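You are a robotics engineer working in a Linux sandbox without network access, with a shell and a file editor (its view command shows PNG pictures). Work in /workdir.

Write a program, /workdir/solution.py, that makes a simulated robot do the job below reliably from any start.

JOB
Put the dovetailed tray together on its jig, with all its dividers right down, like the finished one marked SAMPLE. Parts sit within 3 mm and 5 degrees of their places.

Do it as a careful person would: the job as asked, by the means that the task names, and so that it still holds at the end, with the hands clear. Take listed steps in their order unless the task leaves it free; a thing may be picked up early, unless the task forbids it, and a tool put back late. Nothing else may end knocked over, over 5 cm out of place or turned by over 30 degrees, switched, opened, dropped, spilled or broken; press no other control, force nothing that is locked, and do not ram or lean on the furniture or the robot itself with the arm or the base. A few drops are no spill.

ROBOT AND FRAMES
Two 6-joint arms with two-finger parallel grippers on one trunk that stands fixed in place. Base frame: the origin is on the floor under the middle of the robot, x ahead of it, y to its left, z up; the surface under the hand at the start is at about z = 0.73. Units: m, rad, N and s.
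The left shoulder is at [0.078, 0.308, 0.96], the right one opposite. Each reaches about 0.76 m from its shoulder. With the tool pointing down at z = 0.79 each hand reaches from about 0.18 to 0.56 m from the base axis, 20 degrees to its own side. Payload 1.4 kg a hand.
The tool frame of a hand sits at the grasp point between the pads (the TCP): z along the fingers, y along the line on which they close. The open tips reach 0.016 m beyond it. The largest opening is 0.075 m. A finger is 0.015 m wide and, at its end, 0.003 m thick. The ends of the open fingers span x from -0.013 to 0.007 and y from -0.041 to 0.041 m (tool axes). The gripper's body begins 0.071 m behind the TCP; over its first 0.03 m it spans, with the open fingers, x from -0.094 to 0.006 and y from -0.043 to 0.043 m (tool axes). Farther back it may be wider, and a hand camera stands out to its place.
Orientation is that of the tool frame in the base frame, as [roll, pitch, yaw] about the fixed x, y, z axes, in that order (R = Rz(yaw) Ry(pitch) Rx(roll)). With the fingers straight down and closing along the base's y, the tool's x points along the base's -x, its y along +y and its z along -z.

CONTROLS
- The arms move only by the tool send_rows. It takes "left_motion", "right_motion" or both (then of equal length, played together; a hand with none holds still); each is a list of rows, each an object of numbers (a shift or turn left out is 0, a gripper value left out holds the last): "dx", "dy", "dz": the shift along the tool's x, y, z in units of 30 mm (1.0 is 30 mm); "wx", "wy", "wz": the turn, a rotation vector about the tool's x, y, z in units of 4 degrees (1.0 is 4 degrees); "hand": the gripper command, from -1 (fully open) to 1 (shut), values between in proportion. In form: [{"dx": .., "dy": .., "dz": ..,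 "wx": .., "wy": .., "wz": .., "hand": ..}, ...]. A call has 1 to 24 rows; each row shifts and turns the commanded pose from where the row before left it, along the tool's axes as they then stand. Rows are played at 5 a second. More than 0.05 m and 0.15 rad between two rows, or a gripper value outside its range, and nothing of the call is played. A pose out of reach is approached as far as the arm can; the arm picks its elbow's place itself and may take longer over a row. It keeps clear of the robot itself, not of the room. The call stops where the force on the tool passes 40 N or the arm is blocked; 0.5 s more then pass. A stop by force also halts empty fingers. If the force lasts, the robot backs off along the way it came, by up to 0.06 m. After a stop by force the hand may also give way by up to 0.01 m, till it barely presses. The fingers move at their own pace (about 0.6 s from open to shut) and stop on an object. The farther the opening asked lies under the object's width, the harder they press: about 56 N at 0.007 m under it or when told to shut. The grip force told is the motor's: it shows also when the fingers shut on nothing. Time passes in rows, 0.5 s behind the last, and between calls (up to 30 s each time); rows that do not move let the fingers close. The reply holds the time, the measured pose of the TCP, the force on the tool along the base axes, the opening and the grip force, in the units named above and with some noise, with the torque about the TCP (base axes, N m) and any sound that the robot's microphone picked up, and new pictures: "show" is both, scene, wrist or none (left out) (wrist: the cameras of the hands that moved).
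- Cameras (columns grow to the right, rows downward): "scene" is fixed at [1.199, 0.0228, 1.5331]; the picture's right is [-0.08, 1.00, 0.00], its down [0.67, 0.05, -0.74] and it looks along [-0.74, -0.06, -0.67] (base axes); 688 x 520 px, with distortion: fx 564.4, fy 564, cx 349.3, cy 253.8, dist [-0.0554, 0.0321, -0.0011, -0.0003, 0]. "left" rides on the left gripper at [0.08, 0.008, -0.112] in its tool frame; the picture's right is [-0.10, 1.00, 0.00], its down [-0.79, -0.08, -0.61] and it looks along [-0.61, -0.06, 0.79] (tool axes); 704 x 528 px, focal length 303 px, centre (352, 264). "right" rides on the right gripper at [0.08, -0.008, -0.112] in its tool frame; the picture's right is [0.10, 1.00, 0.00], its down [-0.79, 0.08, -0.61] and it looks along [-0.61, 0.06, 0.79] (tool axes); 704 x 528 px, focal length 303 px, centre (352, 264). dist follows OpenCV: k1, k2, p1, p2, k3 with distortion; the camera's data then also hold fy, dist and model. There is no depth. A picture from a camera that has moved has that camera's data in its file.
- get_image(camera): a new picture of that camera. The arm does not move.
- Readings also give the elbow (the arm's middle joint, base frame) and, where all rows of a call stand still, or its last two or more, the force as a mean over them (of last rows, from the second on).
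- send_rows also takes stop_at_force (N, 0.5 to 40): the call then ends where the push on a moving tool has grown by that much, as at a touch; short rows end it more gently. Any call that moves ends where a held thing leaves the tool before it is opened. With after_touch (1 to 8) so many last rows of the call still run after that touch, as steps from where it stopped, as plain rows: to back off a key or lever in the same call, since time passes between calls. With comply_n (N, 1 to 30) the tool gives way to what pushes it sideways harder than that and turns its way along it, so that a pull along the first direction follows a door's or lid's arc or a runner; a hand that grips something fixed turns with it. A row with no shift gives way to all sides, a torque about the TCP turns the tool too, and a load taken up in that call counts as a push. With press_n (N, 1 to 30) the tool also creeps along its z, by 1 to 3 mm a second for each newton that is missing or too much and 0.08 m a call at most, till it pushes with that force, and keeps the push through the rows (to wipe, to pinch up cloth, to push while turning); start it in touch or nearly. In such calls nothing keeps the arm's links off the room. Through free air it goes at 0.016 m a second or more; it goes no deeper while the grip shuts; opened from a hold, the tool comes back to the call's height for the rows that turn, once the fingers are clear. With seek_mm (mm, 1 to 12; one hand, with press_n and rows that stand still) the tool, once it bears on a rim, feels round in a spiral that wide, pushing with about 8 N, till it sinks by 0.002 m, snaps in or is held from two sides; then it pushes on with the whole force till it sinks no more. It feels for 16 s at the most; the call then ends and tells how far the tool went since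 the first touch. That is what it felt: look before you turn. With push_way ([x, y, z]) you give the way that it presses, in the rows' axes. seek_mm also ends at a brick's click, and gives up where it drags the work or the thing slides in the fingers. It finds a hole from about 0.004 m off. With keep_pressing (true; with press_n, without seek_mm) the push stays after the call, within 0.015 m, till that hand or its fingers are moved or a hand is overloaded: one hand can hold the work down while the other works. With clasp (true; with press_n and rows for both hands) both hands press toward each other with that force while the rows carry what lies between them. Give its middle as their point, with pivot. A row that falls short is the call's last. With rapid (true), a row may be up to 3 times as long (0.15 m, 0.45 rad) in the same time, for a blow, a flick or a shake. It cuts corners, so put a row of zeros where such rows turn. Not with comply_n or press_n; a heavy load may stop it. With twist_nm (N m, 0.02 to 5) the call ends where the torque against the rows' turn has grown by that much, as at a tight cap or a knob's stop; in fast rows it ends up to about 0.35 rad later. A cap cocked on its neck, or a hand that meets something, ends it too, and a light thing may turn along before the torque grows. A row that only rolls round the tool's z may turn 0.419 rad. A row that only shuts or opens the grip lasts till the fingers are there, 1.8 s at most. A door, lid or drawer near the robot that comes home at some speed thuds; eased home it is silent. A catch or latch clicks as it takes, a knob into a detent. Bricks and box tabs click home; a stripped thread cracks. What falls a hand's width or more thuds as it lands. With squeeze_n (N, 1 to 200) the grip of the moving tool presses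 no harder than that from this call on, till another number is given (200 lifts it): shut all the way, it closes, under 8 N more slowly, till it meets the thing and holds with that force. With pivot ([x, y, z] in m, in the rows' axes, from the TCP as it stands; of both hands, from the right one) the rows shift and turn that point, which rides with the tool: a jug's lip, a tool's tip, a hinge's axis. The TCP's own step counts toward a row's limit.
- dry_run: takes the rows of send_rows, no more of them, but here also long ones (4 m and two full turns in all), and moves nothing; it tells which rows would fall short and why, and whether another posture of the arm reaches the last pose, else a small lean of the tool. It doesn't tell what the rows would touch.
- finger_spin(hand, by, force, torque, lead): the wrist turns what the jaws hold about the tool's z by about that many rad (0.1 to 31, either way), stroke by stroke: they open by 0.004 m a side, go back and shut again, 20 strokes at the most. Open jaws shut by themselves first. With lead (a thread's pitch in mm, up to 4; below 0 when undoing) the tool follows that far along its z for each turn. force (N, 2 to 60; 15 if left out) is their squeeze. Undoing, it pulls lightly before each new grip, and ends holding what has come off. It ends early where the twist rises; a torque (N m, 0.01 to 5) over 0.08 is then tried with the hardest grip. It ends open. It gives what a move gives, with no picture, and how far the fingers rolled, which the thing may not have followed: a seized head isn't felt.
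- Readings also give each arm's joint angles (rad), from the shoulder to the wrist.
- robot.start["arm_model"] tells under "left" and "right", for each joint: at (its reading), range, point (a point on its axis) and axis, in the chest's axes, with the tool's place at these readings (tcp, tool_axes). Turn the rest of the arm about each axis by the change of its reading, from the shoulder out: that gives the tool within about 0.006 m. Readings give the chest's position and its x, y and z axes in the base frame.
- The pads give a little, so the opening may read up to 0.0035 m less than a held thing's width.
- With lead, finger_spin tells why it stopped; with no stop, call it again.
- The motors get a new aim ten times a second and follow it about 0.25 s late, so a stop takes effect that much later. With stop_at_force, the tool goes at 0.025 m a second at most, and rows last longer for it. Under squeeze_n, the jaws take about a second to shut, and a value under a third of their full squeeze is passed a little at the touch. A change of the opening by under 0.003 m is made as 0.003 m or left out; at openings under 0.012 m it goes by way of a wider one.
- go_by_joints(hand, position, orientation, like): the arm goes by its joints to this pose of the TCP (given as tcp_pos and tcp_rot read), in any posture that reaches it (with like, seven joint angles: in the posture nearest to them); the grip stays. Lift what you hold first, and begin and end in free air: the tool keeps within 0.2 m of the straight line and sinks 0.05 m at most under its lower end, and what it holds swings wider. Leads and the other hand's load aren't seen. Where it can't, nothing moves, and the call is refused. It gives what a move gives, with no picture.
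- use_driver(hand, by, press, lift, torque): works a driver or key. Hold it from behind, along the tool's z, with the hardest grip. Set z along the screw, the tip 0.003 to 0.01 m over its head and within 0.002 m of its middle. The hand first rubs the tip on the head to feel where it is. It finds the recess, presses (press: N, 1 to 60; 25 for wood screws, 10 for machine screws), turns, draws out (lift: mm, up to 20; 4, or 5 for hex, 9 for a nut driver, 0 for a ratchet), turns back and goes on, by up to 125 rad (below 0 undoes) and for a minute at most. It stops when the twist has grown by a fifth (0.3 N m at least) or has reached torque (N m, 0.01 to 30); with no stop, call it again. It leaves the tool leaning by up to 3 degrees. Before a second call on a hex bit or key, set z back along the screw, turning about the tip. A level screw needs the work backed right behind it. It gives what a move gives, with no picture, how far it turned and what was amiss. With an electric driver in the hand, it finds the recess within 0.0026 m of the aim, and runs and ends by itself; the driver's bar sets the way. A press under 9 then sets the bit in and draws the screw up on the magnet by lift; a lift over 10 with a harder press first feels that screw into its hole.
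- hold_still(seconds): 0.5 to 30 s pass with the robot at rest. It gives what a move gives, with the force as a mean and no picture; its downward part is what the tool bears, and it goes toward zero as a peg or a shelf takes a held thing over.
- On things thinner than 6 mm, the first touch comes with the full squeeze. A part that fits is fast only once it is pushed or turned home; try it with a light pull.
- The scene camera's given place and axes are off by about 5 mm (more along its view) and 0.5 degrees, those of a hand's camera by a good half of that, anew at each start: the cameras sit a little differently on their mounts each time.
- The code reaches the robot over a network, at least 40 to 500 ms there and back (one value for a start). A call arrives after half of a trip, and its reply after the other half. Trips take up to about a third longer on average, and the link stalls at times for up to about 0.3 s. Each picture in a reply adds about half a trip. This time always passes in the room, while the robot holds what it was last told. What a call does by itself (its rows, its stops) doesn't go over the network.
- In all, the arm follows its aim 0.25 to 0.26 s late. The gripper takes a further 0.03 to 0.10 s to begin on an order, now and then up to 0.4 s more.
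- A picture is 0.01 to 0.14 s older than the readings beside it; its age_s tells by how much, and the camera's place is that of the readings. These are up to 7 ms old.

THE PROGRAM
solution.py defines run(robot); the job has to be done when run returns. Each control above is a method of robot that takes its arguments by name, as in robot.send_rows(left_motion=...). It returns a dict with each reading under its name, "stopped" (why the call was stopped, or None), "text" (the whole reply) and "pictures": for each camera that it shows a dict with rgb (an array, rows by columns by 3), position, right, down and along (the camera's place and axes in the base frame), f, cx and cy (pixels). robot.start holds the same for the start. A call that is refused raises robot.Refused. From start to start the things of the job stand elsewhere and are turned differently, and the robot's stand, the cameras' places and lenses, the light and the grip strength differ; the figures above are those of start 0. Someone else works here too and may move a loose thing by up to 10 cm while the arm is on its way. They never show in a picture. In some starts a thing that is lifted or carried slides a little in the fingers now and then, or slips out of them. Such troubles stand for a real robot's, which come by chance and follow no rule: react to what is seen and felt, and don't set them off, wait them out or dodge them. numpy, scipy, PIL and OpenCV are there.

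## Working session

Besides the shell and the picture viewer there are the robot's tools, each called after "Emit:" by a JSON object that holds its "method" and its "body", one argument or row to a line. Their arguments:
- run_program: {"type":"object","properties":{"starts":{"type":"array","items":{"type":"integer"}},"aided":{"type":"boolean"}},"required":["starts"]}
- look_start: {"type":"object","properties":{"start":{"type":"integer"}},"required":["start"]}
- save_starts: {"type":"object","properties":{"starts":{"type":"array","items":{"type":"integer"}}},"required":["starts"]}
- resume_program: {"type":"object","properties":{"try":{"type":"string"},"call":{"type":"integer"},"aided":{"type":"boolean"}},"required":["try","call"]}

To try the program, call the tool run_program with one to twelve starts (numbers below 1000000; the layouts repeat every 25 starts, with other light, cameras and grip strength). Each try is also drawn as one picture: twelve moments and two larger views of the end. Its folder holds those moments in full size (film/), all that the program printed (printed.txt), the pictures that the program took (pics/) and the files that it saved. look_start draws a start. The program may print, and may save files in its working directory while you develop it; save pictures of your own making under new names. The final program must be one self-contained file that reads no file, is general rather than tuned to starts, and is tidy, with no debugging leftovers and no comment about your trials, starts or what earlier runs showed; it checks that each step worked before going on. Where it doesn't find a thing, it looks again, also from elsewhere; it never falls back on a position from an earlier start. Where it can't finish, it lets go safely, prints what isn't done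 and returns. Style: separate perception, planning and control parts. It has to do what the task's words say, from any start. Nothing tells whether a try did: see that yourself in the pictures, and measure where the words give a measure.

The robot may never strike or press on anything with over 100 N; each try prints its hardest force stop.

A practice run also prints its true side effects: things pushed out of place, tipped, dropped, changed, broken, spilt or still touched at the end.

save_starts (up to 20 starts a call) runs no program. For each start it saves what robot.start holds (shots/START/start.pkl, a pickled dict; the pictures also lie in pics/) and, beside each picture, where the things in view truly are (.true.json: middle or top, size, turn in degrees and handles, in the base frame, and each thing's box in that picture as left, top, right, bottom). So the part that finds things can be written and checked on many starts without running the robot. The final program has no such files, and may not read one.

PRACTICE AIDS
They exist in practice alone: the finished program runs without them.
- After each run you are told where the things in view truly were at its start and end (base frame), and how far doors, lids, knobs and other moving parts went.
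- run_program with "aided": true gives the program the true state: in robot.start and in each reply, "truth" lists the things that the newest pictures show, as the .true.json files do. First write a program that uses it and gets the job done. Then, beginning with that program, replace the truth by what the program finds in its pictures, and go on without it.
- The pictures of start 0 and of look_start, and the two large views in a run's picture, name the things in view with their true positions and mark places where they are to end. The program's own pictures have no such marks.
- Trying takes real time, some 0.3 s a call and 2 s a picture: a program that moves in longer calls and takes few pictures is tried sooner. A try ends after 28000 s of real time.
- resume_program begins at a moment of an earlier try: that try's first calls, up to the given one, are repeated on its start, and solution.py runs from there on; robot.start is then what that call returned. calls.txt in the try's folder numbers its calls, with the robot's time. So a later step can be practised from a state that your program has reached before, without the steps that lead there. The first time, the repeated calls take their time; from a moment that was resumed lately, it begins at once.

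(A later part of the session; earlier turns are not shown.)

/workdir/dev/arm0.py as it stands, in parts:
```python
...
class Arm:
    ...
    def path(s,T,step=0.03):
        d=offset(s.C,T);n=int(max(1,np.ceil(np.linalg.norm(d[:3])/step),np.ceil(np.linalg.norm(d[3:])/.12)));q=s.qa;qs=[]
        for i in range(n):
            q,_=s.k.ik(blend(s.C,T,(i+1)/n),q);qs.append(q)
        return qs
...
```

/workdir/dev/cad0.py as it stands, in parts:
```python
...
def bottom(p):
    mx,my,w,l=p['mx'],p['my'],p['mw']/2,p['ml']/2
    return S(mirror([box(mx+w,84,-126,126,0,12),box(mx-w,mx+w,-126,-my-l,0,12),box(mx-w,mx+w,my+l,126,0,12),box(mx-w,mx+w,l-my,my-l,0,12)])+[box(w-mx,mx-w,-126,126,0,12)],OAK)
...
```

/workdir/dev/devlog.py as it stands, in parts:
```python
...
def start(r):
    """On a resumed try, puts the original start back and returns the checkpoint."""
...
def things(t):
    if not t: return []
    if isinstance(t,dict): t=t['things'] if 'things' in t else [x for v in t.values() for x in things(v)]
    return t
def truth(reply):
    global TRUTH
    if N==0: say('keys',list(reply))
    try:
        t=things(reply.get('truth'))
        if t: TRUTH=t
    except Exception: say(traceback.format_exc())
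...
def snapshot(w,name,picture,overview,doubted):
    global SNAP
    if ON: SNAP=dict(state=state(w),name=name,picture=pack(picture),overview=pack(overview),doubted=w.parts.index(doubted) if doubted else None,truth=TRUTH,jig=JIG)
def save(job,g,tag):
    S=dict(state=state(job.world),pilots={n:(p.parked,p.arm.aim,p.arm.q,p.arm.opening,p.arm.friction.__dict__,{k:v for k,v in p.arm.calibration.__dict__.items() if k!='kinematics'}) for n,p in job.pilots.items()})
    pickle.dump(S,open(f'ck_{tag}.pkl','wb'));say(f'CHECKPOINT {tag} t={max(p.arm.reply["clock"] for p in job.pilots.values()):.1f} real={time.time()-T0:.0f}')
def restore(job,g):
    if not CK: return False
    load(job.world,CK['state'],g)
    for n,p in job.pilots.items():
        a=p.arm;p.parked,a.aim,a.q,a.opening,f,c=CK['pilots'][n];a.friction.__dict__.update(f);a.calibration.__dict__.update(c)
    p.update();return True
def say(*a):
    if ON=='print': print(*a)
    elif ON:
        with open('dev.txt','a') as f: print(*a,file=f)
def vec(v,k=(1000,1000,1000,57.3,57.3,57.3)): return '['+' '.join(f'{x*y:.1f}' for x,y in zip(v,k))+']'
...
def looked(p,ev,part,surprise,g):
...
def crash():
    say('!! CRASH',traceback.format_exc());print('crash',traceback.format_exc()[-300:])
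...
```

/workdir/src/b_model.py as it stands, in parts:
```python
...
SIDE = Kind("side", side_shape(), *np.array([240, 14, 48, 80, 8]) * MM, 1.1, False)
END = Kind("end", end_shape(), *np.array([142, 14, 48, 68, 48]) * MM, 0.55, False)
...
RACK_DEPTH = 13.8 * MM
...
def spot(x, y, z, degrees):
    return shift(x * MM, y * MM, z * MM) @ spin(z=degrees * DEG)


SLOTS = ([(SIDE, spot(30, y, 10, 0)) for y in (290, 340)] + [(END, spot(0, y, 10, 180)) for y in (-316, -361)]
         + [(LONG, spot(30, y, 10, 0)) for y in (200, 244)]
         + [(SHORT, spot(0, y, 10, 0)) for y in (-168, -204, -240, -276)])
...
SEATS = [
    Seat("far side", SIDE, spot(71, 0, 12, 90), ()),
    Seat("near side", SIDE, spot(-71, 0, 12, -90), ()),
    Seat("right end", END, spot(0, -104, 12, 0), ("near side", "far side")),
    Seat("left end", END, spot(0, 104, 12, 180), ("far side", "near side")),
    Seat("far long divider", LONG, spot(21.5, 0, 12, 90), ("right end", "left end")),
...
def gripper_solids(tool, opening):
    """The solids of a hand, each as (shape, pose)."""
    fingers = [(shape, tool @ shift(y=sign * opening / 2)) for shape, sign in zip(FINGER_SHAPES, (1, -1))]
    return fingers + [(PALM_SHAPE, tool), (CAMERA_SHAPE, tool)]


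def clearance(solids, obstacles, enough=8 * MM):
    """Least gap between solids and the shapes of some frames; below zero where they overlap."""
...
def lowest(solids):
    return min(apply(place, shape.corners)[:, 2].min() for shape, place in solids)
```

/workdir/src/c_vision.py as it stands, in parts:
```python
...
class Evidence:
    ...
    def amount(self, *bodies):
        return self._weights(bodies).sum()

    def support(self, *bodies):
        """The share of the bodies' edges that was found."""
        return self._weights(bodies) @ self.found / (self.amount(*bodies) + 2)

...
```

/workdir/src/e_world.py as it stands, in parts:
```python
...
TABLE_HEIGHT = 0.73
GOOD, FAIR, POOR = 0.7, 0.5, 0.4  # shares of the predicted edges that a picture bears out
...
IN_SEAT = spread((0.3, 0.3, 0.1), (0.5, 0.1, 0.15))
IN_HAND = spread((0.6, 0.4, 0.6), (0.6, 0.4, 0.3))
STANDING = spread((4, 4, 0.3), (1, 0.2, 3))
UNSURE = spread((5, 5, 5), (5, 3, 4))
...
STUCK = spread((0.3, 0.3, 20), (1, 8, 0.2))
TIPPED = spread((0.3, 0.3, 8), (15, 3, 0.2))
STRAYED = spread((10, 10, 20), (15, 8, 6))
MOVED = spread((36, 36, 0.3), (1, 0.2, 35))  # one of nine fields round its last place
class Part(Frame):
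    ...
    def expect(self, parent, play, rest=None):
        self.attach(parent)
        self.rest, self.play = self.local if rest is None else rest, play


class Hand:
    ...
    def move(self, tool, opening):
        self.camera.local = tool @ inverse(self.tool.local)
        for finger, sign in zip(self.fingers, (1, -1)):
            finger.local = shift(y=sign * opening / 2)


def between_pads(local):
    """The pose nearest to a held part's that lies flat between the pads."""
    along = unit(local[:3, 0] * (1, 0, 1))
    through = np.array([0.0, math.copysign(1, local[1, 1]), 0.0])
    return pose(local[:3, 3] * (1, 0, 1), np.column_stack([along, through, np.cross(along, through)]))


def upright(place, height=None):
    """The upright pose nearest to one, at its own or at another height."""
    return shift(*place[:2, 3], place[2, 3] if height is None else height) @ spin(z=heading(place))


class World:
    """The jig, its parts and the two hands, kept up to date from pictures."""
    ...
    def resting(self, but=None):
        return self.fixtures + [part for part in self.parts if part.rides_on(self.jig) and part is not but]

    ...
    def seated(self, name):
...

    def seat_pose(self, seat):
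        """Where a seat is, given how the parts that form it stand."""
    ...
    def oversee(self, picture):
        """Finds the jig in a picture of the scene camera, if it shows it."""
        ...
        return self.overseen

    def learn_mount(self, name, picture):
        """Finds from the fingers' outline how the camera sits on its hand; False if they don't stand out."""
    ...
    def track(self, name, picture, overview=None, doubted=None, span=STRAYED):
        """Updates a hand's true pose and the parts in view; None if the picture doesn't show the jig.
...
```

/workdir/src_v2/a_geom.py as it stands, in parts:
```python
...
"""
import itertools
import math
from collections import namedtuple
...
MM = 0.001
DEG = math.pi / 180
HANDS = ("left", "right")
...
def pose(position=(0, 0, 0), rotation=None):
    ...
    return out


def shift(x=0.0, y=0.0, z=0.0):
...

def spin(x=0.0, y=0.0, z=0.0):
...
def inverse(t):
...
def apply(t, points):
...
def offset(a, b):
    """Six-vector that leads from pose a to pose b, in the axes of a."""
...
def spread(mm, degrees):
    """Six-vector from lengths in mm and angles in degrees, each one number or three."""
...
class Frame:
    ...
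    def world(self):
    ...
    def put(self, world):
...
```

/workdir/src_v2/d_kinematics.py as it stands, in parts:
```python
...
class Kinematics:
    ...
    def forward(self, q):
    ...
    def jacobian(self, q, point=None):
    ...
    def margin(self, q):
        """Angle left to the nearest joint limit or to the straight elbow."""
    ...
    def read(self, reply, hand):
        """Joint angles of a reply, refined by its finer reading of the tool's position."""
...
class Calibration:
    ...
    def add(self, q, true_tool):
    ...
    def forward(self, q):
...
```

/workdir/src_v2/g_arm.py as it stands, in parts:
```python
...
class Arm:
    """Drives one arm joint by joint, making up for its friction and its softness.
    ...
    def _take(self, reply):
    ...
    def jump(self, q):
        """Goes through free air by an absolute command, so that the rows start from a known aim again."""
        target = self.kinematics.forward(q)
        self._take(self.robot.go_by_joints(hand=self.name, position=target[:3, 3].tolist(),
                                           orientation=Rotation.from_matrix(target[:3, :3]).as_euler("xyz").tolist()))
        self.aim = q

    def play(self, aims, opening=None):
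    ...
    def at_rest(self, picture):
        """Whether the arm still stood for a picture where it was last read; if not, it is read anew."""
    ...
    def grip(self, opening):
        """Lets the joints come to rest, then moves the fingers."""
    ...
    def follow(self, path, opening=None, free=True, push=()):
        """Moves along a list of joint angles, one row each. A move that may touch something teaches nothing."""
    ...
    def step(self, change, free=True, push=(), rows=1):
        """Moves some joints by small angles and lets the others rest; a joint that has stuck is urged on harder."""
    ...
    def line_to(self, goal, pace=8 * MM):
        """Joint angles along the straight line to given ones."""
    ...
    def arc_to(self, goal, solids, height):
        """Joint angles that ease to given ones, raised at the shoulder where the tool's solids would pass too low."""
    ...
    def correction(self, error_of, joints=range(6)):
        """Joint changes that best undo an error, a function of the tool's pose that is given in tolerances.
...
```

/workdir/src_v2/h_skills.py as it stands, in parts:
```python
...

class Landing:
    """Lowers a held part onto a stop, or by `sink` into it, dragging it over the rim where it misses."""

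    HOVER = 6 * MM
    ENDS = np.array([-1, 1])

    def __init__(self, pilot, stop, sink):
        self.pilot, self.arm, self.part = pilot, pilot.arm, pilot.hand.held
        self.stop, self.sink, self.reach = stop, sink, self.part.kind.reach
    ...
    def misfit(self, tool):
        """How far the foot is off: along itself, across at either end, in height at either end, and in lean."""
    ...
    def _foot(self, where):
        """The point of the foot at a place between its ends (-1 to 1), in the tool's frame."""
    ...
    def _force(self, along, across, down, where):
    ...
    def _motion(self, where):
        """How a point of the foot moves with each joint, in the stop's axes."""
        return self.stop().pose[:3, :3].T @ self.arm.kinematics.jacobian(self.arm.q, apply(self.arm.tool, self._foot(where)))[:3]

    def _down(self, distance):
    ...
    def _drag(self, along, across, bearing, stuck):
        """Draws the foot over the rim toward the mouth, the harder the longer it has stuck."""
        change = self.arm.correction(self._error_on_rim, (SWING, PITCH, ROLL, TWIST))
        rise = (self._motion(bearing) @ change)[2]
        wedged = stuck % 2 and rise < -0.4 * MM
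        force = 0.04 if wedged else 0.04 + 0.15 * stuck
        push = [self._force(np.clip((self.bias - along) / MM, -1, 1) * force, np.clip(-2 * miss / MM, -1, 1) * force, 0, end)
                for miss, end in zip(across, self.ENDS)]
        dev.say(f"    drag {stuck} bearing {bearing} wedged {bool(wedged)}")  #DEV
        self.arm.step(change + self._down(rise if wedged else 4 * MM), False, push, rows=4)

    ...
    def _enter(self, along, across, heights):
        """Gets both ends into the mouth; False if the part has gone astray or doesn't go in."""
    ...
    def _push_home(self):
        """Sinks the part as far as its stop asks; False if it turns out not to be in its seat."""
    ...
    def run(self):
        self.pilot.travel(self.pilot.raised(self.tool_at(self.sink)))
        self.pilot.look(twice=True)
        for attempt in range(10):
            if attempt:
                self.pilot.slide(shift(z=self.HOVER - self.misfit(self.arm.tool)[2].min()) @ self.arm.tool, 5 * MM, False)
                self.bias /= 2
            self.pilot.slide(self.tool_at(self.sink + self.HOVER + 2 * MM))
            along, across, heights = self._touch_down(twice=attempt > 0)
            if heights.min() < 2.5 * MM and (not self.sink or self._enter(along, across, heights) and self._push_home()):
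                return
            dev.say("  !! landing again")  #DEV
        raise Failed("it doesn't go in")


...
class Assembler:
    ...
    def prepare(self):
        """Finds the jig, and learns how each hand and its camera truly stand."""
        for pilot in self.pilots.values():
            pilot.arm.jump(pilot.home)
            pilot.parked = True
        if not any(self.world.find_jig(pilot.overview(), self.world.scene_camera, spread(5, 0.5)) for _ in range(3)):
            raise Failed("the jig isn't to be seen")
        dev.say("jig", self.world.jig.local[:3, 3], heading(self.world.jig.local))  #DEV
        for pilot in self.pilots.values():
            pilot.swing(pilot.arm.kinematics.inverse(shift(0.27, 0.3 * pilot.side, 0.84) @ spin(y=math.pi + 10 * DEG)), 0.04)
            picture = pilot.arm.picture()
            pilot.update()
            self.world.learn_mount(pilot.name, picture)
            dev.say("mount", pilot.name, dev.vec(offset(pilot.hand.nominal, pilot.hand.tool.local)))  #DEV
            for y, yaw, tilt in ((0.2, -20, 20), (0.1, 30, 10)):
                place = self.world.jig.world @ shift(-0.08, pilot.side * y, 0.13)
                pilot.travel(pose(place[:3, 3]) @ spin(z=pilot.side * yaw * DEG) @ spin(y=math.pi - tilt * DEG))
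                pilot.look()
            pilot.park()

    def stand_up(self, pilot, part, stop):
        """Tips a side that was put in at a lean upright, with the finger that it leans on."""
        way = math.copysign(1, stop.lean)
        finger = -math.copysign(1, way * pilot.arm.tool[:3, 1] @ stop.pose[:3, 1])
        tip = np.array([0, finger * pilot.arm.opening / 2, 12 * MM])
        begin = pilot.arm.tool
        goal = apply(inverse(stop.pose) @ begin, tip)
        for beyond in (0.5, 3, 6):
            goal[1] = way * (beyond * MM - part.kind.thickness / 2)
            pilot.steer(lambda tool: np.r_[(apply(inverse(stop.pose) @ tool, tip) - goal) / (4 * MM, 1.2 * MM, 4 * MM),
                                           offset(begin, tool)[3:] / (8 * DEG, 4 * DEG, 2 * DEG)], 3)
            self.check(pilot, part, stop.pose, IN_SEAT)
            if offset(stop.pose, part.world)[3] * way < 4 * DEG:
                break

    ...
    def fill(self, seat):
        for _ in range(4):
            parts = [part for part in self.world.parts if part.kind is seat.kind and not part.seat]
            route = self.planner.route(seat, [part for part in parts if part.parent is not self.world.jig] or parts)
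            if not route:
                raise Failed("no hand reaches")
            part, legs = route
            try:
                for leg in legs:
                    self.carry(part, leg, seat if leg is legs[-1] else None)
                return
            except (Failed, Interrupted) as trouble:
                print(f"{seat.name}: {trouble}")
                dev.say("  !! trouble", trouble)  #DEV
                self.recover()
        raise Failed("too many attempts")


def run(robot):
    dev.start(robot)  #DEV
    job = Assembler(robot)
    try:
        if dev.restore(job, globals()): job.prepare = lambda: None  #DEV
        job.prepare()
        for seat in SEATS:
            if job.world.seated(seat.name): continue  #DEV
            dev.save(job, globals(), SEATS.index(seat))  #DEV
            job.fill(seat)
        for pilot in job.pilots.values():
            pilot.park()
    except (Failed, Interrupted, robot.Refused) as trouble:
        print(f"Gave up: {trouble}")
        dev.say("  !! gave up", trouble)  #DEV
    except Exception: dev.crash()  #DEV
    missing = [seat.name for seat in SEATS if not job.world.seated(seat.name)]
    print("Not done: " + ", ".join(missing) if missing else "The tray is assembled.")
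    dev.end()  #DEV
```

```bash
cd /workdir && python - <<'E'
def sub(f,a,b):
    t=open(f).read();assert t.count(a)==1,(f,a,t.count(a));open(f,'w').write(t.replace(a,b))
t=open('src/h_skills.py').read()
landing=t[t.index('class Landing:'):t.index('# ====',t.index('class Landing:'))].rstrip()+'\n'
open('src/i_landing.py','w').write('from h_pilot import *\n\n\n'+landing)
import os;os.remove('src/h_skills.py')
f='src/i_landing.py'
sub(f,"for attempt in range(10):","for attempt in range(8):")
sub(f,'''        return self.stop().pose[:3, :3].T @ self.arm.kinematics.jacobian(self.arm.q, apply(self.arm.tool, self._foot(where)))[:3]
''','''        point = apply(self.arm.tool, self._foot(where))
        return self.stop().pose[:3, :3].T @ self.arm.kinematics.jacobian(self.arm.q, point)[:3]
''')
sub(f,'''        push = [self._force(np.clip((self.bias - along) / MM, -1, 1) * force, np.clip(-2 * miss / MM, -1, 1) * force, 0, end)
                for miss, end in zip(across, self.ENDS)]
''','''        forward = np.clip((self.bias - along) / MM, -1, 1) * force
        push = [self._force(forward, np.clip(-2 * miss / MM, -1, 1) * force, 0, end)
                for miss, end in zip(across, self.ENDS)]
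''')
sub(f,'''                self.pilot.slide(shift(z=self.HOVER - self.misfit(self.arm.tool)[2].min()) @ self.arm.tool, 5 * MM, False)
''','''                lift = self.HOVER - self.misfit(self.arm.tool)[2].min()
                self.pilot.slide(shift(z=lift) @ self.arm.tool, 5 * MM, False)
''')
sub(f,'''            if heights.min() < 2.5 * MM and (not self.sink or self._enter(along, across, heights) and self._push_home()):
                return
''','''            landed = heights.min() < 2.5 * MM
            if landed and (not self.sink or self._enter(along, across, heights) and self._push_home()):
                return
''')
f='src/g_arm.py'
sub(f,'''        target = self.kinematics.forward(q)
        self._take(self.robot.go_by_joints(hand=self.name, position=target[:3, 3].tolist(),
                                           orientation=Rotation.from_matrix(target[:3, :3]).as_euler("xyz").tolist()))
''','''        target = self.kinematics.forward(q)
        self._take(self.robot.go_by_joints(hand=self.name, position=target[:3, 3].tolist(),
                                           orientation=Rotation.from_matrix(target[:3, :3]).as_euler("xyz").tolist(),
                                           like=np.insert(q, 2, 0.0).tolist()))
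''')
E
cat > src/f_plan.py <<'E'
from e_world import *


# ============================================================================
# Planning: grasps, set-downs and routes
# ============================================================================

TRAVEL_HEIGHT = 82 * MM  # over the board, for the lowest point of a hand or its load
JAW_ROOM = 20 * MM       # how much wider than a part the fingers open round it
RELEASE_ROOM = 14 * MM   # and to let it go
FINGERTIP = np.array([-2, 0, 16]) * MM

Grasp = namedtuple("Grasp", "tool cost")           # the tool's pose in the part's frame
Stop = namedtuple("Stop", "pose lean short cost")  # a place for a part, its lean there, and how far above it is let go
Leg = namedtuple("Leg", "hand grasp stop cost")


def grasps(kind):
    """Pinches on the two faces, along the top edge and tilted within the part's plane."""
    found = []
    for along in (0, -36, -44, 41, -76, -86):
        if abs(along) * MM > kind.length / 2 - 15 * MM:
            continue
        for facing, tilt, depth in itertools.product((0, math.pi), range(-14, 43, 7), (13, 9)):
            tool = spin(z=facing) @ shift(along * MM, 0, kind.height - depth * MM) @ spin(y=math.pi - tilt * DEG)
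            overhang = (along * MM) ** 2 * kind.length * kind.thickness * 1e5
            cost = overhang + ((tilt - 14) / 30) ** 2 + (0.3 if depth < 13 else 0) + (0.5 if along > 0 else 0)
            cost += 1.5 if tilt > 35 else 0
            found.append(Grasp(tool @ shift(x=3 * MM), cost))
    return found


def arrival(stop):
    """The pose in which a part is let go at a stop."""
    return stop.pose @ shift(z=stop.short - SIDE.sink) @ spin(x=stop.lean) @ shift(z=SIDE.sink)


def on_table(kind):
    """Places for a part on the table before the jig."""
    return [spot(-165, 0, -20 - kind.shape.low[2] / MM, degrees) for degrees in (60, 90, 120, -60, -90, -120)]


def set_downs(kind):
    """Places where a part stands safely while it is gripped anew, each with a cost."""
    places = []
    if kind is SIDE:  # across a near corner of the bottom, with the tenons hanging free
        for sign, degrees, flip in itertools.product((-1, 1), (35, 45, 55, 65), (0, 180)):
            c, s = math.cos(degrees * DEG), math.sin(degrees * DEG)
            places.append((spot(55 * c - 4 * s - 89, sign * (131 - 55 * s + 4 * c), 12, sign * degrees + flip), 0.0))
    if kind is END:  # on the bottom, or on the table
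        places += [(spot(-10, 0, 12, degrees), 0.0) for degrees in (60, 90, 120, -60, -90, -120)]
        places += [(local, 0.5) for local in on_table(kind)]
    return places


class Planner:
    """Chooses which part goes to a seat, and by which hands and grasps."""

    def __init__(self, world, calibrations):
        self.world, self.calibrations = world, calibrations
        self.mishaps = dict.fromkeys(HANDS, 0)  # of each hand at the present seat

    def strain(self, hand, tool, exact=False):
        """Cost of working at a pose and above it: it grows toward the end of the arm's reach."""
        calibration = self.calibrations[hand]
        model, least = calibration if exact else calibration.kinematics, 1.0
        for lift in (0.0, 0.06):
            least = min(least, calibration.kinematics.margin(model.inverse(shift(z=lift) @ tool)))
            if least < (0.06 if exact else 0.02):
                return math.inf
        return 40 * max(0.0, 0.28 - least) ** 2 / max(0.5, min(1.0, least / 0.15))

    def _effort(self, hand, part, tool):
        """Cost of having a hand round a part at a pose of the tool: its strain, and its nearness to other things."""
        cost = self.strain(hand, tool, exact=True)
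        if cost == math.inf:
            return cost
        gap = clearance(gripper_solids(tool, part.kind.thickness + JAW_ROOM), self.world.resting(but=part))
        return math.inf if gap < 2 * MM else cost + max(0.0, 5 - gap / MM) / 4

    def best_leg(self, part, start, stops, tries=12):
        """The cheapest way to carry a part from a pose to one of some stops in one grip, or None."""
        rough = []
        for hand, grasp in itertools.product(HANDS, grasps(part.kind)):
            cost = self.mishaps[hand] + grasp.cost + self.strain(hand, start @ grasp.tool)
            if cost < math.inf:
                rough += [Leg(hand, grasp, stop, cost + stop.cost + self.strain(hand, arrival(stop) @ grasp.tool))
                          for stop in stops]
        best, checked = None, 0
        for leg in sorted(rough, key=lambda leg: leg.cost):
            if leg.cost == math.inf or checked >= tries or (best and leg.cost > best.cost + 0.5):
                break
            cost = self.mishaps[leg.hand] + leg.grasp.cost + leg.stop.cost
            for place in (start, arrival(leg.stop)):
                if cost < math.inf:
                    cost += self._effort(leg.hand, part, place @ leg.grasp.tool)
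            if cost < math.inf:
                checked += 1
                if not best or cost < best.cost:
                    best = leg._replace(cost=cost)
        return best

    def stops_at(self, seat):
        """The ways to leave a part in a seat; a side that is hard to reach may go in leaning toward the robot."""
        place = self.world.seat_pose(seat)
        if seat.kind is SIDE:
            toward_robot = -math.copysign(1, place[:2, 1] @ -place[:2, 3])
            return [Stop(place, toward_robot * degrees * DEG, short * MM, (degrees / 6) ** 2)
                    for degrees, short in ((0, 0), (3, 0), (6, 0), (9, 2), (12, 3.5), (15, 4.5))]
        return [Stop(place @ spin(z=flip), 0.0, short * MM, short / 20)
                for flip in ((0, math.pi) if seat.kind.reversible else (0,)) for short in (0, 8, 16)]

    def route(self, seat, parts):
        """The part for a seat and the legs that take it there, or None."""
        stops, routes = self.stops_at(seat), []
        for part in parts:
            leg = self.best_leg(part, part.world, stops)
            if leg:
                routes.append((leg.cost, part, [leg]))
        if min((route[0] for route in routes), default=math.inf) > 4:
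            for local, cost in set_downs(seat.kind):
                place = self.world.bottom.world @ local
                others = [body for body in self.world.resting() if body is not self.world.bottom and body not in parts]
                if clearance([(seat.kind.shape, place)], others) < 3.5 * MM:
                    continue
                second = self.best_leg(parts[0], place, stops, tries=4)
                for part in parts if second else ():
                    first = self.best_leg(part, part.world, [Stop(place, 0.0, 0.0, cost)], tries=4)
                    if first:
                        routes.append((3 + first.cost + second.cost, part, [first, second]))
        return min(routes, key=lambda route: route[0])[1:] if routes else None

    def refuges(self, hand, part):
        """Free places where a hand can leave the part that it holds, the best first, each with its depth."""
        places = [(slot @ spin(z=flip), RACK_DEPTH, 0.0)
                  for kind, slot in SLOTS if kind is part.kind for flip in (0, math.pi)]
        places += [(local, 0.0, 1 + cost) for local, cost in set_downs(part.kind)]
        places += [(local, 0.0, 20.0) for local in on_table(part.kind)]
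        others, found = [body for body in self.world.resting() if body in self.world.parts], []
        for local, depth, cost in places:
            place = self.world.jig.world @ local
            if clearance([(part.shape, place)], others) > 3.5 * MM:
                found.append((cost + self._effort(hand, part, place @ inverse(part.local)), local, depth))
        return [refuge[1:] for refuge in sorted(found, key=lambda refuge: refuge[0]) if refuge[0] < math.inf]

    def pressure_point(self, part):
        """The hand that best presses on a part's top edge, and its tool's pose in the part's frame."""
        choices = []
        for hand, grasp in itertools.product(HANDS, grasps(part.kind)):
            tool = shift(grasp.tool[0, 3], 0, part.kind.height) @ pose(rotation=grasp.tool[:3, :3]) @ shift(*-FINGERTIP)
            choices.append((grasp.cost + self.strain(hand, part.world @ tool), hand, tool))
        return min(choices, key=lambda choice: choice[0])[1:]

    def lookout(self, hand, point, yaw=0.0, tilt=15 * DEG):
        """A pose of the tool from which a hand's camera overlooks a point of the jig, as near as the arm gets."""
        for back in np.arange(0.08, 0.3, 0.02):
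            tool = shift(point[0] - back, point[1], self.world.jig.world[2, 3] + 0.13)
            tool = tool @ spin(z=yaw) @ spin(y=math.pi - tilt)
            if self.strain(hand, tool, exact=True) < 1:
                break
        return tool
E
cat > src/h_pilot.py <<'E'
from g_arm import *


# ============================================================================
# Control: moving a hand by sight
# ============================================================================

class Failed(Exception):
    """A step didn't work."""


class Pilot:
    """Moves one hand about the jig, and keeps it and the world up to date from pictures."""

    def __init__(self, robot, world, name):
        self.robot, self.world, self.name = robot, world, name
        self.arm, self.hand = Arm(robot, name), world.hands[name]
        self.side = 1 if name == "left" else -1
        self.home = self.arm.kinematics.inverse(shift(0.3, 0.42 * self.side, 0.9) @ spin(y=math.pi))
        self.parked, self.blind = False, 0
        self.partner = None

    def update(self):
        for pilot in (self, self.partner):
            pilot.hand.move(pilot.arm.tool, pilot.arm.opening)

    def overview(self):
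        reply = self.robot.get_image(camera="scene")
        dev.truth(reply)  #DEV
        return reply["pictures"]["scene"]

    def look(self, twice=False, doubted=None, span=STRAYED):
        """Learns from the hand's camera where the hand and the parts are; `twice` adds the scene camera."""
        if self.hand.held and not self.holding():
            raise Failed("the part has slipped from the fingers")
        for _ in range(3):
            overview = self.overview() if twice or doubted else None
            picture = self.arm.picture()
            if self.arm.at_rest(picture):
                break
        self.update()
        before = self.arm.tool  #DEV
        dev.snapshot(self.world, self.name, picture, overview, doubted)  #DEV
        evidence = self.world.track(self.name, picture, overview, doubted, span)
        self.blind = 0 if evidence else self.blind + 1
        if self.blind > 2:
            raise Failed("the hand's camera has lost the jig")
        if evidence:
            self.arm.calibration.add(self.arm.q, self.hand.tool.world)
            dev.looked(self, evidence, doubted or self.hand.held, offset(before, self.hand.tool.world), globals())  #DEV
        return evidence

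    def sees(self, part, span=None):
        """Whether a look bears a part out where it is expected or, given a span, anywhere within that."""
        evidence = self.look() if span is None else self.look(doubted=part, span=span)
        return bool(evidence) and evidence.support(part) > POOR

    def solids(self):
        """The solids of the hand and of what it holds, in the tool's frame."""
        held = self.hand.held
        return gripper_solids(np.eye(4), self.arm.opening) + ([(held.shape, held.local)] if held else [])

    def raised(self, tool):
        """The pose straight above one at which the hand and its load clear everything on the jig."""
        low = lowest([(shape, tool @ place) for shape, place in self.solids()])
        return shift(z=max(0.0, self.world.jig.world[2, 3] + TRAVEL_HEIGHT - low)) @ tool

    def joints_for(self, tool):
        q = self.arm.calibration.inverse(tool)
        if self.arm.kinematics.margin(q) < -0.05:
            raise Failed("a pose is out of reach")
        return q

    def slide(self, tool, pace=8 * MM, free=True, push=()):
        self.arm.follow(self.arm.line_to(self.joints_for(tool), pace), free=free, push=push)

    def rise(self, free=True):
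        self.arm.follow(self.arm.line_to(self.arm.calibration.inverse(self.raised(self.arm.tool))), free=free)

    def swing(self, goal, opening=None):
        self.parked = False
        self.arm.follow(self.arm.arc_to(goal, self.solids(), self.world.jig.world[2, 3] + TRAVEL_HEIGHT), opening)

    def travel(self, tool, opening=None):
        self.partner.park()
        self.swing(self.joints_for(tool), opening)

    def park(self):
        if not self.parked:
            self.swing(self.home)
            self.parked = True

    def withdraw(self):
        """Takes the hand home from wherever it has got to, with the part that it may still hold."""
        if self.hand.held and not self.holding():
            self.release()
        if not self.parked:
            if not self.hand.held:
                self.arm.grip(max(self.arm.opening, 20 * MM))
            self.rise(free=False)
            self.park()
        self.arm.jump(self.home)
        self.blind = 0

    def steer(self, error_of, rounds=4):
        """Steps the joints until an error, a function of the tool's pose given in tolerances, is within one."""
        for _ in range(rounds):
            error = error_of(self.arm.tool)
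            dev.say(f"    err {dev.vec(error, [1] * 9)}")  #DEV
            if np.abs(error).max() < 0.8:
                return
            self.arm.step(self.arm.correction(error_of))

    def reach(self, part, tool, lift, tolerance, leeway):
        """Looks and steers by turns till the tool is at a pose in a part's frame, or straight above that."""
        def error_of(place):
            stand = upright(part.world) if part.world[2, 2] > 0.99 else part.world
            return offset(shift(z=lift) @ stand @ tool, place) / tolerance

        for _ in range(3):
            if not self.sees(part) and lift and not self.sees(part, STRAYED):
                raise Failed("the part isn't where it was")
            if np.abs(error_of(self.arm.tool)).max() < 1:
                break
            self.steer(error_of)
        dev.say(f"    aligned {dev.vec(error_of(self.arm.tool), [1] * 9)}")  #DEV
        if np.abs(error_of(self.arm.tool)).max() > leeway:
            raise Failed("the hand doesn't get to the part")

    def hover(self, part, tool, opening):
        """Brings the hand straight over a pose in a part's frame."""
        above = self.raised(part.world @ tool)
        self.travel(above, opening)
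        self.reach(part, tool, max(1 * MM, above[2, 3] - (part.world @ tool)[2, 3]), spread((12, 6, 12), (3, 4, 3)), 2)

    def holding(self):
        """Whether the jaws stand as wide as the held part is thick."""
        return self.hand.held is not None and -3.5 * MM < self.arm.opening - self.hand.held.kind.thickness < 2 * MM

    def pick(self, part, grasp):
        """Grips a part and lifts it clear."""
        self.hover(part, grasp.tool, part.kind.thickness + JAW_ROOM)
        self.slide(part.world @ grasp.tool)
        self.reach(part, grasp.tool, 0.0, spread((2.5, 2, 2.5), (1.5, 2, 1.2)), 3)
        local = between_pads(inverse(self.arm.tool) @ part.world)
        self.arm.grip(0.0)
        dev.say(f"  gripped {self.arm.opening * 1000:.1f} {self.arm.reply[self.name + '_finger_force']}")  #DEV
        self.hand.held = part
        if not self.holding():
            self.hand.held = None
            raise Failed("the fingers missed the part")
        part.parent, part.local = self.hand.tool, local
        part.expect(self.hand.tool, IN_HAND)
        self.arm.burden = [(np.array([0, 0, part.kind.weight]), apply(local, (0, 0, part.kind.height / 2)))]
        self.rise(free=False)
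        self.look(twice=True)

    def release(self):
        part, self.arm.burden = self.hand.held, []
        self.update()
        part.expect(self.world.bottom, UNSURE)
        self.hand.held = None
        self.arm.grip(part.kind.thickness + RELEASE_ROOM)

    def press(self, part, tool, home):
        """Presses a part down to its home pose with the shut fingers, from a pose of the tool in its frame."""
        self.hover(part, tool, 0.0)
        self.slide(shift(z=6 * MM) @ part.world @ tool)
        self.reach(part, tool, 6 * MM, spread((3, 1.2, 4), (3, 4, 3)), 2)
        self.slide(home @ tool, 3 * MM, False, [(np.array([0, 0, -4.0]), FINGERTIP)])
        self.rise(free=False)
        self.arm.grip(part.kind.thickness + JAW_ROOM)
E
cat > src/j_job.py <<'E'
from i_landing import *


# ============================================================================
# The job
# ============================================================================

ATTEMPTS = 8
SEATED = spread((2, 2.5, 2), (3.5, 1, 1))  # how far off a part may seem and still count as seated


class Assembler:
    """Fills the seats in their order, checks each step, and takes stock after any that fails."""

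    def __init__(self, robot):
        self.world = World(robot.start)
        self.pilots = {name: Pilot(robot, self.world, name) for name in HANDS}
        for pilot, partner in itertools.permutations(self.pilots.values()):
            pilot.partner = partner
        self.planner = Planner(self.world, {name: pilot.arm.calibration for name, pilot in self.pilots.items()})
        self.troubles = (Failed, Interrupted, robot.Refused, np.linalg.LinAlgError)
        self.prepared = False

    def find_jig(self):
        """Looks for the jig with the scene camera, and failing that from each hand."""
        self.pilots["left"].update()
        if any(self.world.oversee(self.pilots["left"].overview()) for _ in range(3)):
            return
        for pilot, y in itertools.product(self.pilots.values(), (0.1, 0.2)):
            pilot.travel(self.planner.lookout(pilot.name, self.world.jig.world[:3, 3] + (0, pilot.side * y, 0)))
            pilot.update()
            if self.world.find_jig(pilot.arm.picture(), pilot.hand.camera, spread(8, 3)):
                return
        raise Failed("the jig isn't to be seen")

    def prepare(self):
        """Finds the jig, and learns how each hand and its camera truly stand."""
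        for pilot in self.pilots.values():
            pilot.arm.jump(pilot.home)
            pilot.parked = True
        self.find_jig()
        for pilot in self.pilots.values():
            for y in (0.3, 0.22, 0.38):
                pilot.travel(shift(0.27, y * pilot.side, 0.86) @ spin(y=math.pi + 10 * DEG), 0.04)
                pilot.update()
                if self.world.learn_mount(pilot.name, pilot.arm.picture()):
                    break
            dev.say("mount", pilot.name, dev.vec(offset(pilot.hand.nominal, pilot.hand.tool.local)))  #DEV
            for y, yaw, tilt in ((0.2, -20, 20), (0.1, 30, 10)):
                point = apply(self.world.jig.world, (0, pilot.side * y, 0))
                pilot.travel(self.planner.lookout(pilot.name, point, pilot.side * yaw * DEG, tilt * DEG))
                pilot.look()
        self.prepared = True

    def misplacement(self, pilot, part, place, play=IN_SEAT):
        """Looks how far a part's upper half is off a place that it should stand at; None if it isn't seen there."""
        part.expect(self.world.bottom, play, inverse(self.world.bottom.world) @ place)
        rest, upper = part.rest, shift(z=0.7 * part.kind.height)
        span = STRAYED if play is STANDING else TIPPED if part.kind is SIDE else STUCK
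        if not any(pilot.sees(part, span) for _ in range(2)):
            return None
        dev.say(f"  check {dev.vec(offset(rest @ upper, part.local @ upper))}")  #DEV
        return offset(rest @ upper, part.local @ upper)

    def stand_up(self, pilot, part, stop):
        """Tips a side that was put in at a lean upright, with the finger that it leans on."""
        way, begin = math.copysign(1, stop.lean), pilot.arm.tool
        finger = -math.copysign(1, way * begin[:3, 1] @ stop.pose[:3, 1])
        tip = np.array([0, finger * pilot.arm.opening / 2, 12 * MM])
        goal = apply(inverse(stop.pose) @ begin, tip)

        def error_of(tool):
            miss = np.r_[apply(inverse(stop.pose) @ tool, tip) - goal, offset(begin, tool)[3:]]
            return miss / spread((4, 1.2, 4), (8, 4, 2))

        for beyond in (0.5, 3, 6):
            goal[1] = way * (beyond * MM - part.kind.thickness / 2)
            pilot.steer(error_of, 3)
            error = self.misplacement(pilot, part, stop.pose)
            if error is None or error[3] * way < SEATED[3]:
                return

    def confirm(self, pilot, part, seat):
        """Makes sure that a part is right down in a seat, pressing on it if it stands high."""
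        flipped = (inverse(self.world.bottom.world @ seat.spot) @ part.world)[0, 0] < 0
        if flipped and part.kind.reversible:
            part.local = part.local @ spin(z=math.pi)
        for presses in range(3):
            place = self.world.bottom.world @ seat.spot
            error = self.misplacement(pilot, part, place)
            if error is not None and (np.abs(error) < SEATED).all():
                part.expect(self.world.bottom, IN_SEAT, seat.spot)
                part.seat = seat
                return
            if error is None or abs(error[3]) > SEATED[3] or presses == 2:
                raise Failed(f"the {seat.name} isn't seated")
            dev.say("  !! press")  #DEV
            hand, tool = self.planner.pressure_point(part)
            pilot = self.pilots[hand]
            pilot.press(part, tool, place)

    def set_down(self, pilot, local, depth=0.0):
        """Stands the held part at a place on the jig, or in a slot of some depth there."""
        part = pilot.hand.held
        Landing(pilot, lambda: Stop(self.world.jig.world @ local, 0.0, 0.0, 0.0), depth).run()
        pilot.release()
        pilot.rise()
        place = upright(part.world, (self.world.jig.world @ local)[2, 3])
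        if self.misplacement(pilot, part, place, STANDING) is None:
            raise Failed(f"the {part.kind.name} doesn't stand where it was put")

    def insert(self, pilot, seat, stop):
        """Puts the held part into a seat."""
        part = pilot.hand.held
        flip = spin(z=0 if (inverse(stop.pose) @ self.world.seat_pose(seat))[0, 0] > 0 else math.pi)
        landing = Landing(pilot, lambda: stop._replace(pose=self.world.seat_pose(seat) @ flip), seat.kind.sink)
        landing.run()
        pilot.release()
        if abs(stop.lean) > SEATED[3]:
            error = self.misplacement(pilot, part, landing.stop().pose)
            if error is not None and error[3] * math.copysign(1, stop.lean) > SEATED[3]:
                self.stand_up(pilot, part, landing.stop())
        pilot.rise()
        self.confirm(pilot, part, seat)

    def fill(self, seat):
        """Brings a part to a seat; one that has already left its rack comes first."""
        parts = [part for part in self.world.parts if part.kind is seat.kind and not part.seat]
        route = self.planner.route(seat, [part for part in parts if part.parent is not self.world.jig] or parts)
        if not route:
            raise Failed(f"no hand can bring the {seat.name}")
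        part, legs = route
        for leg in legs:
            dev.say(f"== {seat.name if leg is legs[-1] else 'set down'} {leg.hand} cost {leg.cost:.1f} grasp {dev.vec(offset(np.eye(4), leg.grasp.tool))} lean {leg.stop.lean / DEG:.0f} short {leg.stop.short}")  #DEV
            pilot = self.pilots[leg.hand]
            self.planner.mishaps[leg.hand] += 1
            pilot.pick(part, leg.grasp)
            dev.fault(seat.name, Failed)  #DEV
            if leg is legs[-1]:
                self.insert(pilot, seat, leg.stop)
            else:
                self.set_down(pilot, inverse(self.world.jig.world) @ leg.stop.pose)
            self.planner.mishaps[leg.hand] -= 1
        self.planner.mishaps = dict.fromkeys(HANDS, 0)

    def overlook(self, point, other_hand=False):
        """Sends the nearer hand, or the other one, to look down on a point."""
        pilot = self.pilots["left" if (point[1] > 0) != other_hand else "right"]
        pilot.travel(self.planner.lookout(pilot.name, point, -pilot.side * (40 if other_hand else 0) * DEG), 0.04)
        return pilot

    def relocate(self, part):
        """Finds a part that isn't where it is expected, looking from both sides if need be."""
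        last = part.world
        for other_hand in (False, True):
            pilot = self.overlook(last[:3, 3], other_hand)
            for span in (STRAYED, MOVED):
                part.put(last)
                part.expect(part.parent, part.play)
                if pilot.sees(part, span):
                    return
        raise Failed(f"a {part.kind.name} is lost or has fallen over")

    def survey(self):
        """Looks over the tray and the racks, and finds every part that has left its place."""
        spots = np.array([apply(self.world.jig.world, (0, y, 0)) for y in (-0.26, 0, 0.26)])
        for i, point in enumerate(spots):
            near = [part for part in self.world.parts if np.linalg.norm(spots - part.world[:3, 3], axis=1).argmin() == i]
            evidence = near and self.overlook(point).look()
            for part in near if evidence else ():
                dev.say(f"    survey {part.kind.name} {evidence.support(part):.2f}/{evidence.amount(part):.0f}")  #DEV
                if evidence.support(part) < POOR and (evidence.amount(part) > 20 or part.play is UNSURE):
                    part.seat = None
                    self.relocate(part)
        for seat, part in itertools.product(SEATS, self.world.parts):
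            if part.kind is seat.kind and not part.seat and not self.world.seated(seat.name):
                middle = apply(inverse(self.world.bottom.world @ seat.spot) @ part.world, (0, 0, 0))
                facing = part.kind.reversible or part.world[:3, 0] @ (self.world.bottom.world @ seat.spot)[:3, 0] > 0
                if facing and np.abs(middle / (5 * MM, 5 * MM, 0.5 * seat.kind.sink)).max() < 1:
                    with contextlib.suppress(Failed):
                        self.confirm(self.overlook(part.world[:3, 3]), part, seat)

    def free_hands(self):
        """Takes both hands home, and stands a part that one still holds in a free place."""
        for pilot in self.pilots.values():
            pilot.withdraw()
        self.find_jig()
        for pilot in self.pilots.values():
            for refuge in self.planner.refuges(pilot.name, pilot.hand.held)[:3] if pilot.hand.held else ():
                if pilot.hand.held:
                    dev.say("== put back", pilot.name, "cost", dev.vec(offset(np.eye(4), refuge[0])))  #DEV
                    with contextlib.suppress(Failed):
                        self.set_down(pilot, *refuge)
                    pilot.rise(free=False)
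            if pilot.hand.held:
                raise Failed("there is no place for the part in the hand")

    def work(self):
        for attempt in range(ATTEMPTS):
            try:
                if not self.prepared:
                    self.prepare()
                elif attempt:
                    self.free_hands()
                    self.survey()
                for seat in SEATS:
                    if not self.world.seated(seat.name):
                        dev.save(self, globals(), SEATS.index(seat))  #DEV
                        self.fill(seat)
                return
            except self.troubles as trouble:
                print(f"Trouble: {trouble}")
                dev.say("  !! trouble", trouble)  #DEV

    def leave(self):
        """Ends with both hands empty and clear of the jig."""
        if any(hand.held for hand in self.world.hands.values()):
            with contextlib.suppress(*self.troubles):
                self.free_hands()
        for pilot in self.pilots.values():
            with contextlib.suppress(*self.troubles):
                pilot.withdraw()
                if pilot.hand.held:
                    pilot.lay_down()
                    pilot.withdraw()


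def run(robot):
    dev.start(robot)  #DEV
    job = Assembler(robot)
    job.prepared = dev.restore(job, globals())  #DEV
    try: job.work()  #DEV
    except Exception: dev.crash()  #DEV
    if False:  #DEV
        pass  #DEV
    job.work()  #FINAL
    job.leave()
    missing = [seat.name for seat in SEATS if not job.world.seated(seat.name)]
    print("Not done: " + ", ".join(missing) if missing else "The tray is assembled.")
    dev.end()  #DEV
E
python - <<'E'
def sub(f,a,b):
    t=open(f).read();assert t.count(a)==1,(f,a,t.count(a));open(f,'w').write(t.replace(a,b))
sub('/workdir/src/j_job.py','''    try: job.work()  #DEV
    except Exception: dev.crash()  #DEV
    if False:  #DEV
        pass  #DEV
    job.work()  #FINAL
''','''    job.work = dev.guard(job.work)  #DEV
    job.work()
''')
sub('/workdir/src/a_geom.py','import itertools\n','import contextlib\nimport itertools\n')
sub('/workdir/src/h_pilot.py','''    def press(self''','''    def lay_down(self):
        """Lowers the held part onto the table below the hand, and lets it go."""
        low = lowest([(shape, self.arm.tool @ place) for shape, place in self.solids()])
        self.slide(shift(z=TABLE_HEIGHT - 3 * MM - low) @ self.arm.tool, free=False)
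        self.release()
        self.parked = False

    def press(self''')
open('/workdir/dev/devlog.py','a').write('''
def guard(f):
    def g():
        try: f()
        except Exception: crash()
    return g
FAULTS=open('/workdir/dev/faults.txt').read().split('\\n') if os.path.exists('/workdir/dev/faults.txt') else []
def fault(name,E):
    if name in FAULTS:
        FAULTS.remove(name);raise E('injected')
''')
E
python build.py && python dev/names.py; cat dev/t2.py
```

```text
1893 lines
unused globals ['SHORT', 'run']
unused methods []
from show import *
import time,pickle,json,glob
from f_plan import *
def gdesc(kind,g):
    T=g.tool@shift(x=-3*MM);f=T[0,0]<0
    return f"{'A' if f else 'B'} u={T[0,3]*1000*(1 if f else -1):.0f} tilt={np.degrees(np.arcsin(T[0,2]))*(1 if f else -1):.0f} d={(kind.height-T[2,3])*1000:.0f}"
for n in [int(a) for a in sys.argv[1:]]:
    s=pickle.load(open(f'shots/{n}/start.pkl','rb'));w=World(s)
    ok=w.find_jig(s['pictures']['scene'],w.scene_camera,spread(5,.5));print('START',n,ok,(w.jig.local[:3,3]*1000).round(),round(heading(w.jig.local)/DEG,1))
    P=Planner(w,{h:Calibration(Kinematics(s,h)) for h in HANDS})
    for seat in SEATS:
        t=time.time();r=P.route(seat,[p for p in w.parts if p.kind is seat.kind and not p.seat])
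        if not r: print(seat.name,'NO ROUTE');part=[p for p in w.parts if p.kind is seat.kind and not p.seat][0]
        else:
            part,legs=r
            print(f'{seat.name:18s} y={part.local[1,3]*1000:.0f}',' | '.join(f"{l.hand} {gdesc(seat.kind,l.grasp)} yaw={heading(l.stop.pose)/DEG:.0f} lean={l.stop.lean/DEG:.0f} sh={l.stop.short*1000:.0f} c={l.cost:.1f}" for l in legs),f'{time.time()-t:.1f}s')
        part.expect(w.bottom,IN_SEAT,seat.spot);part.local=seat.spot;part.seat=seat
```

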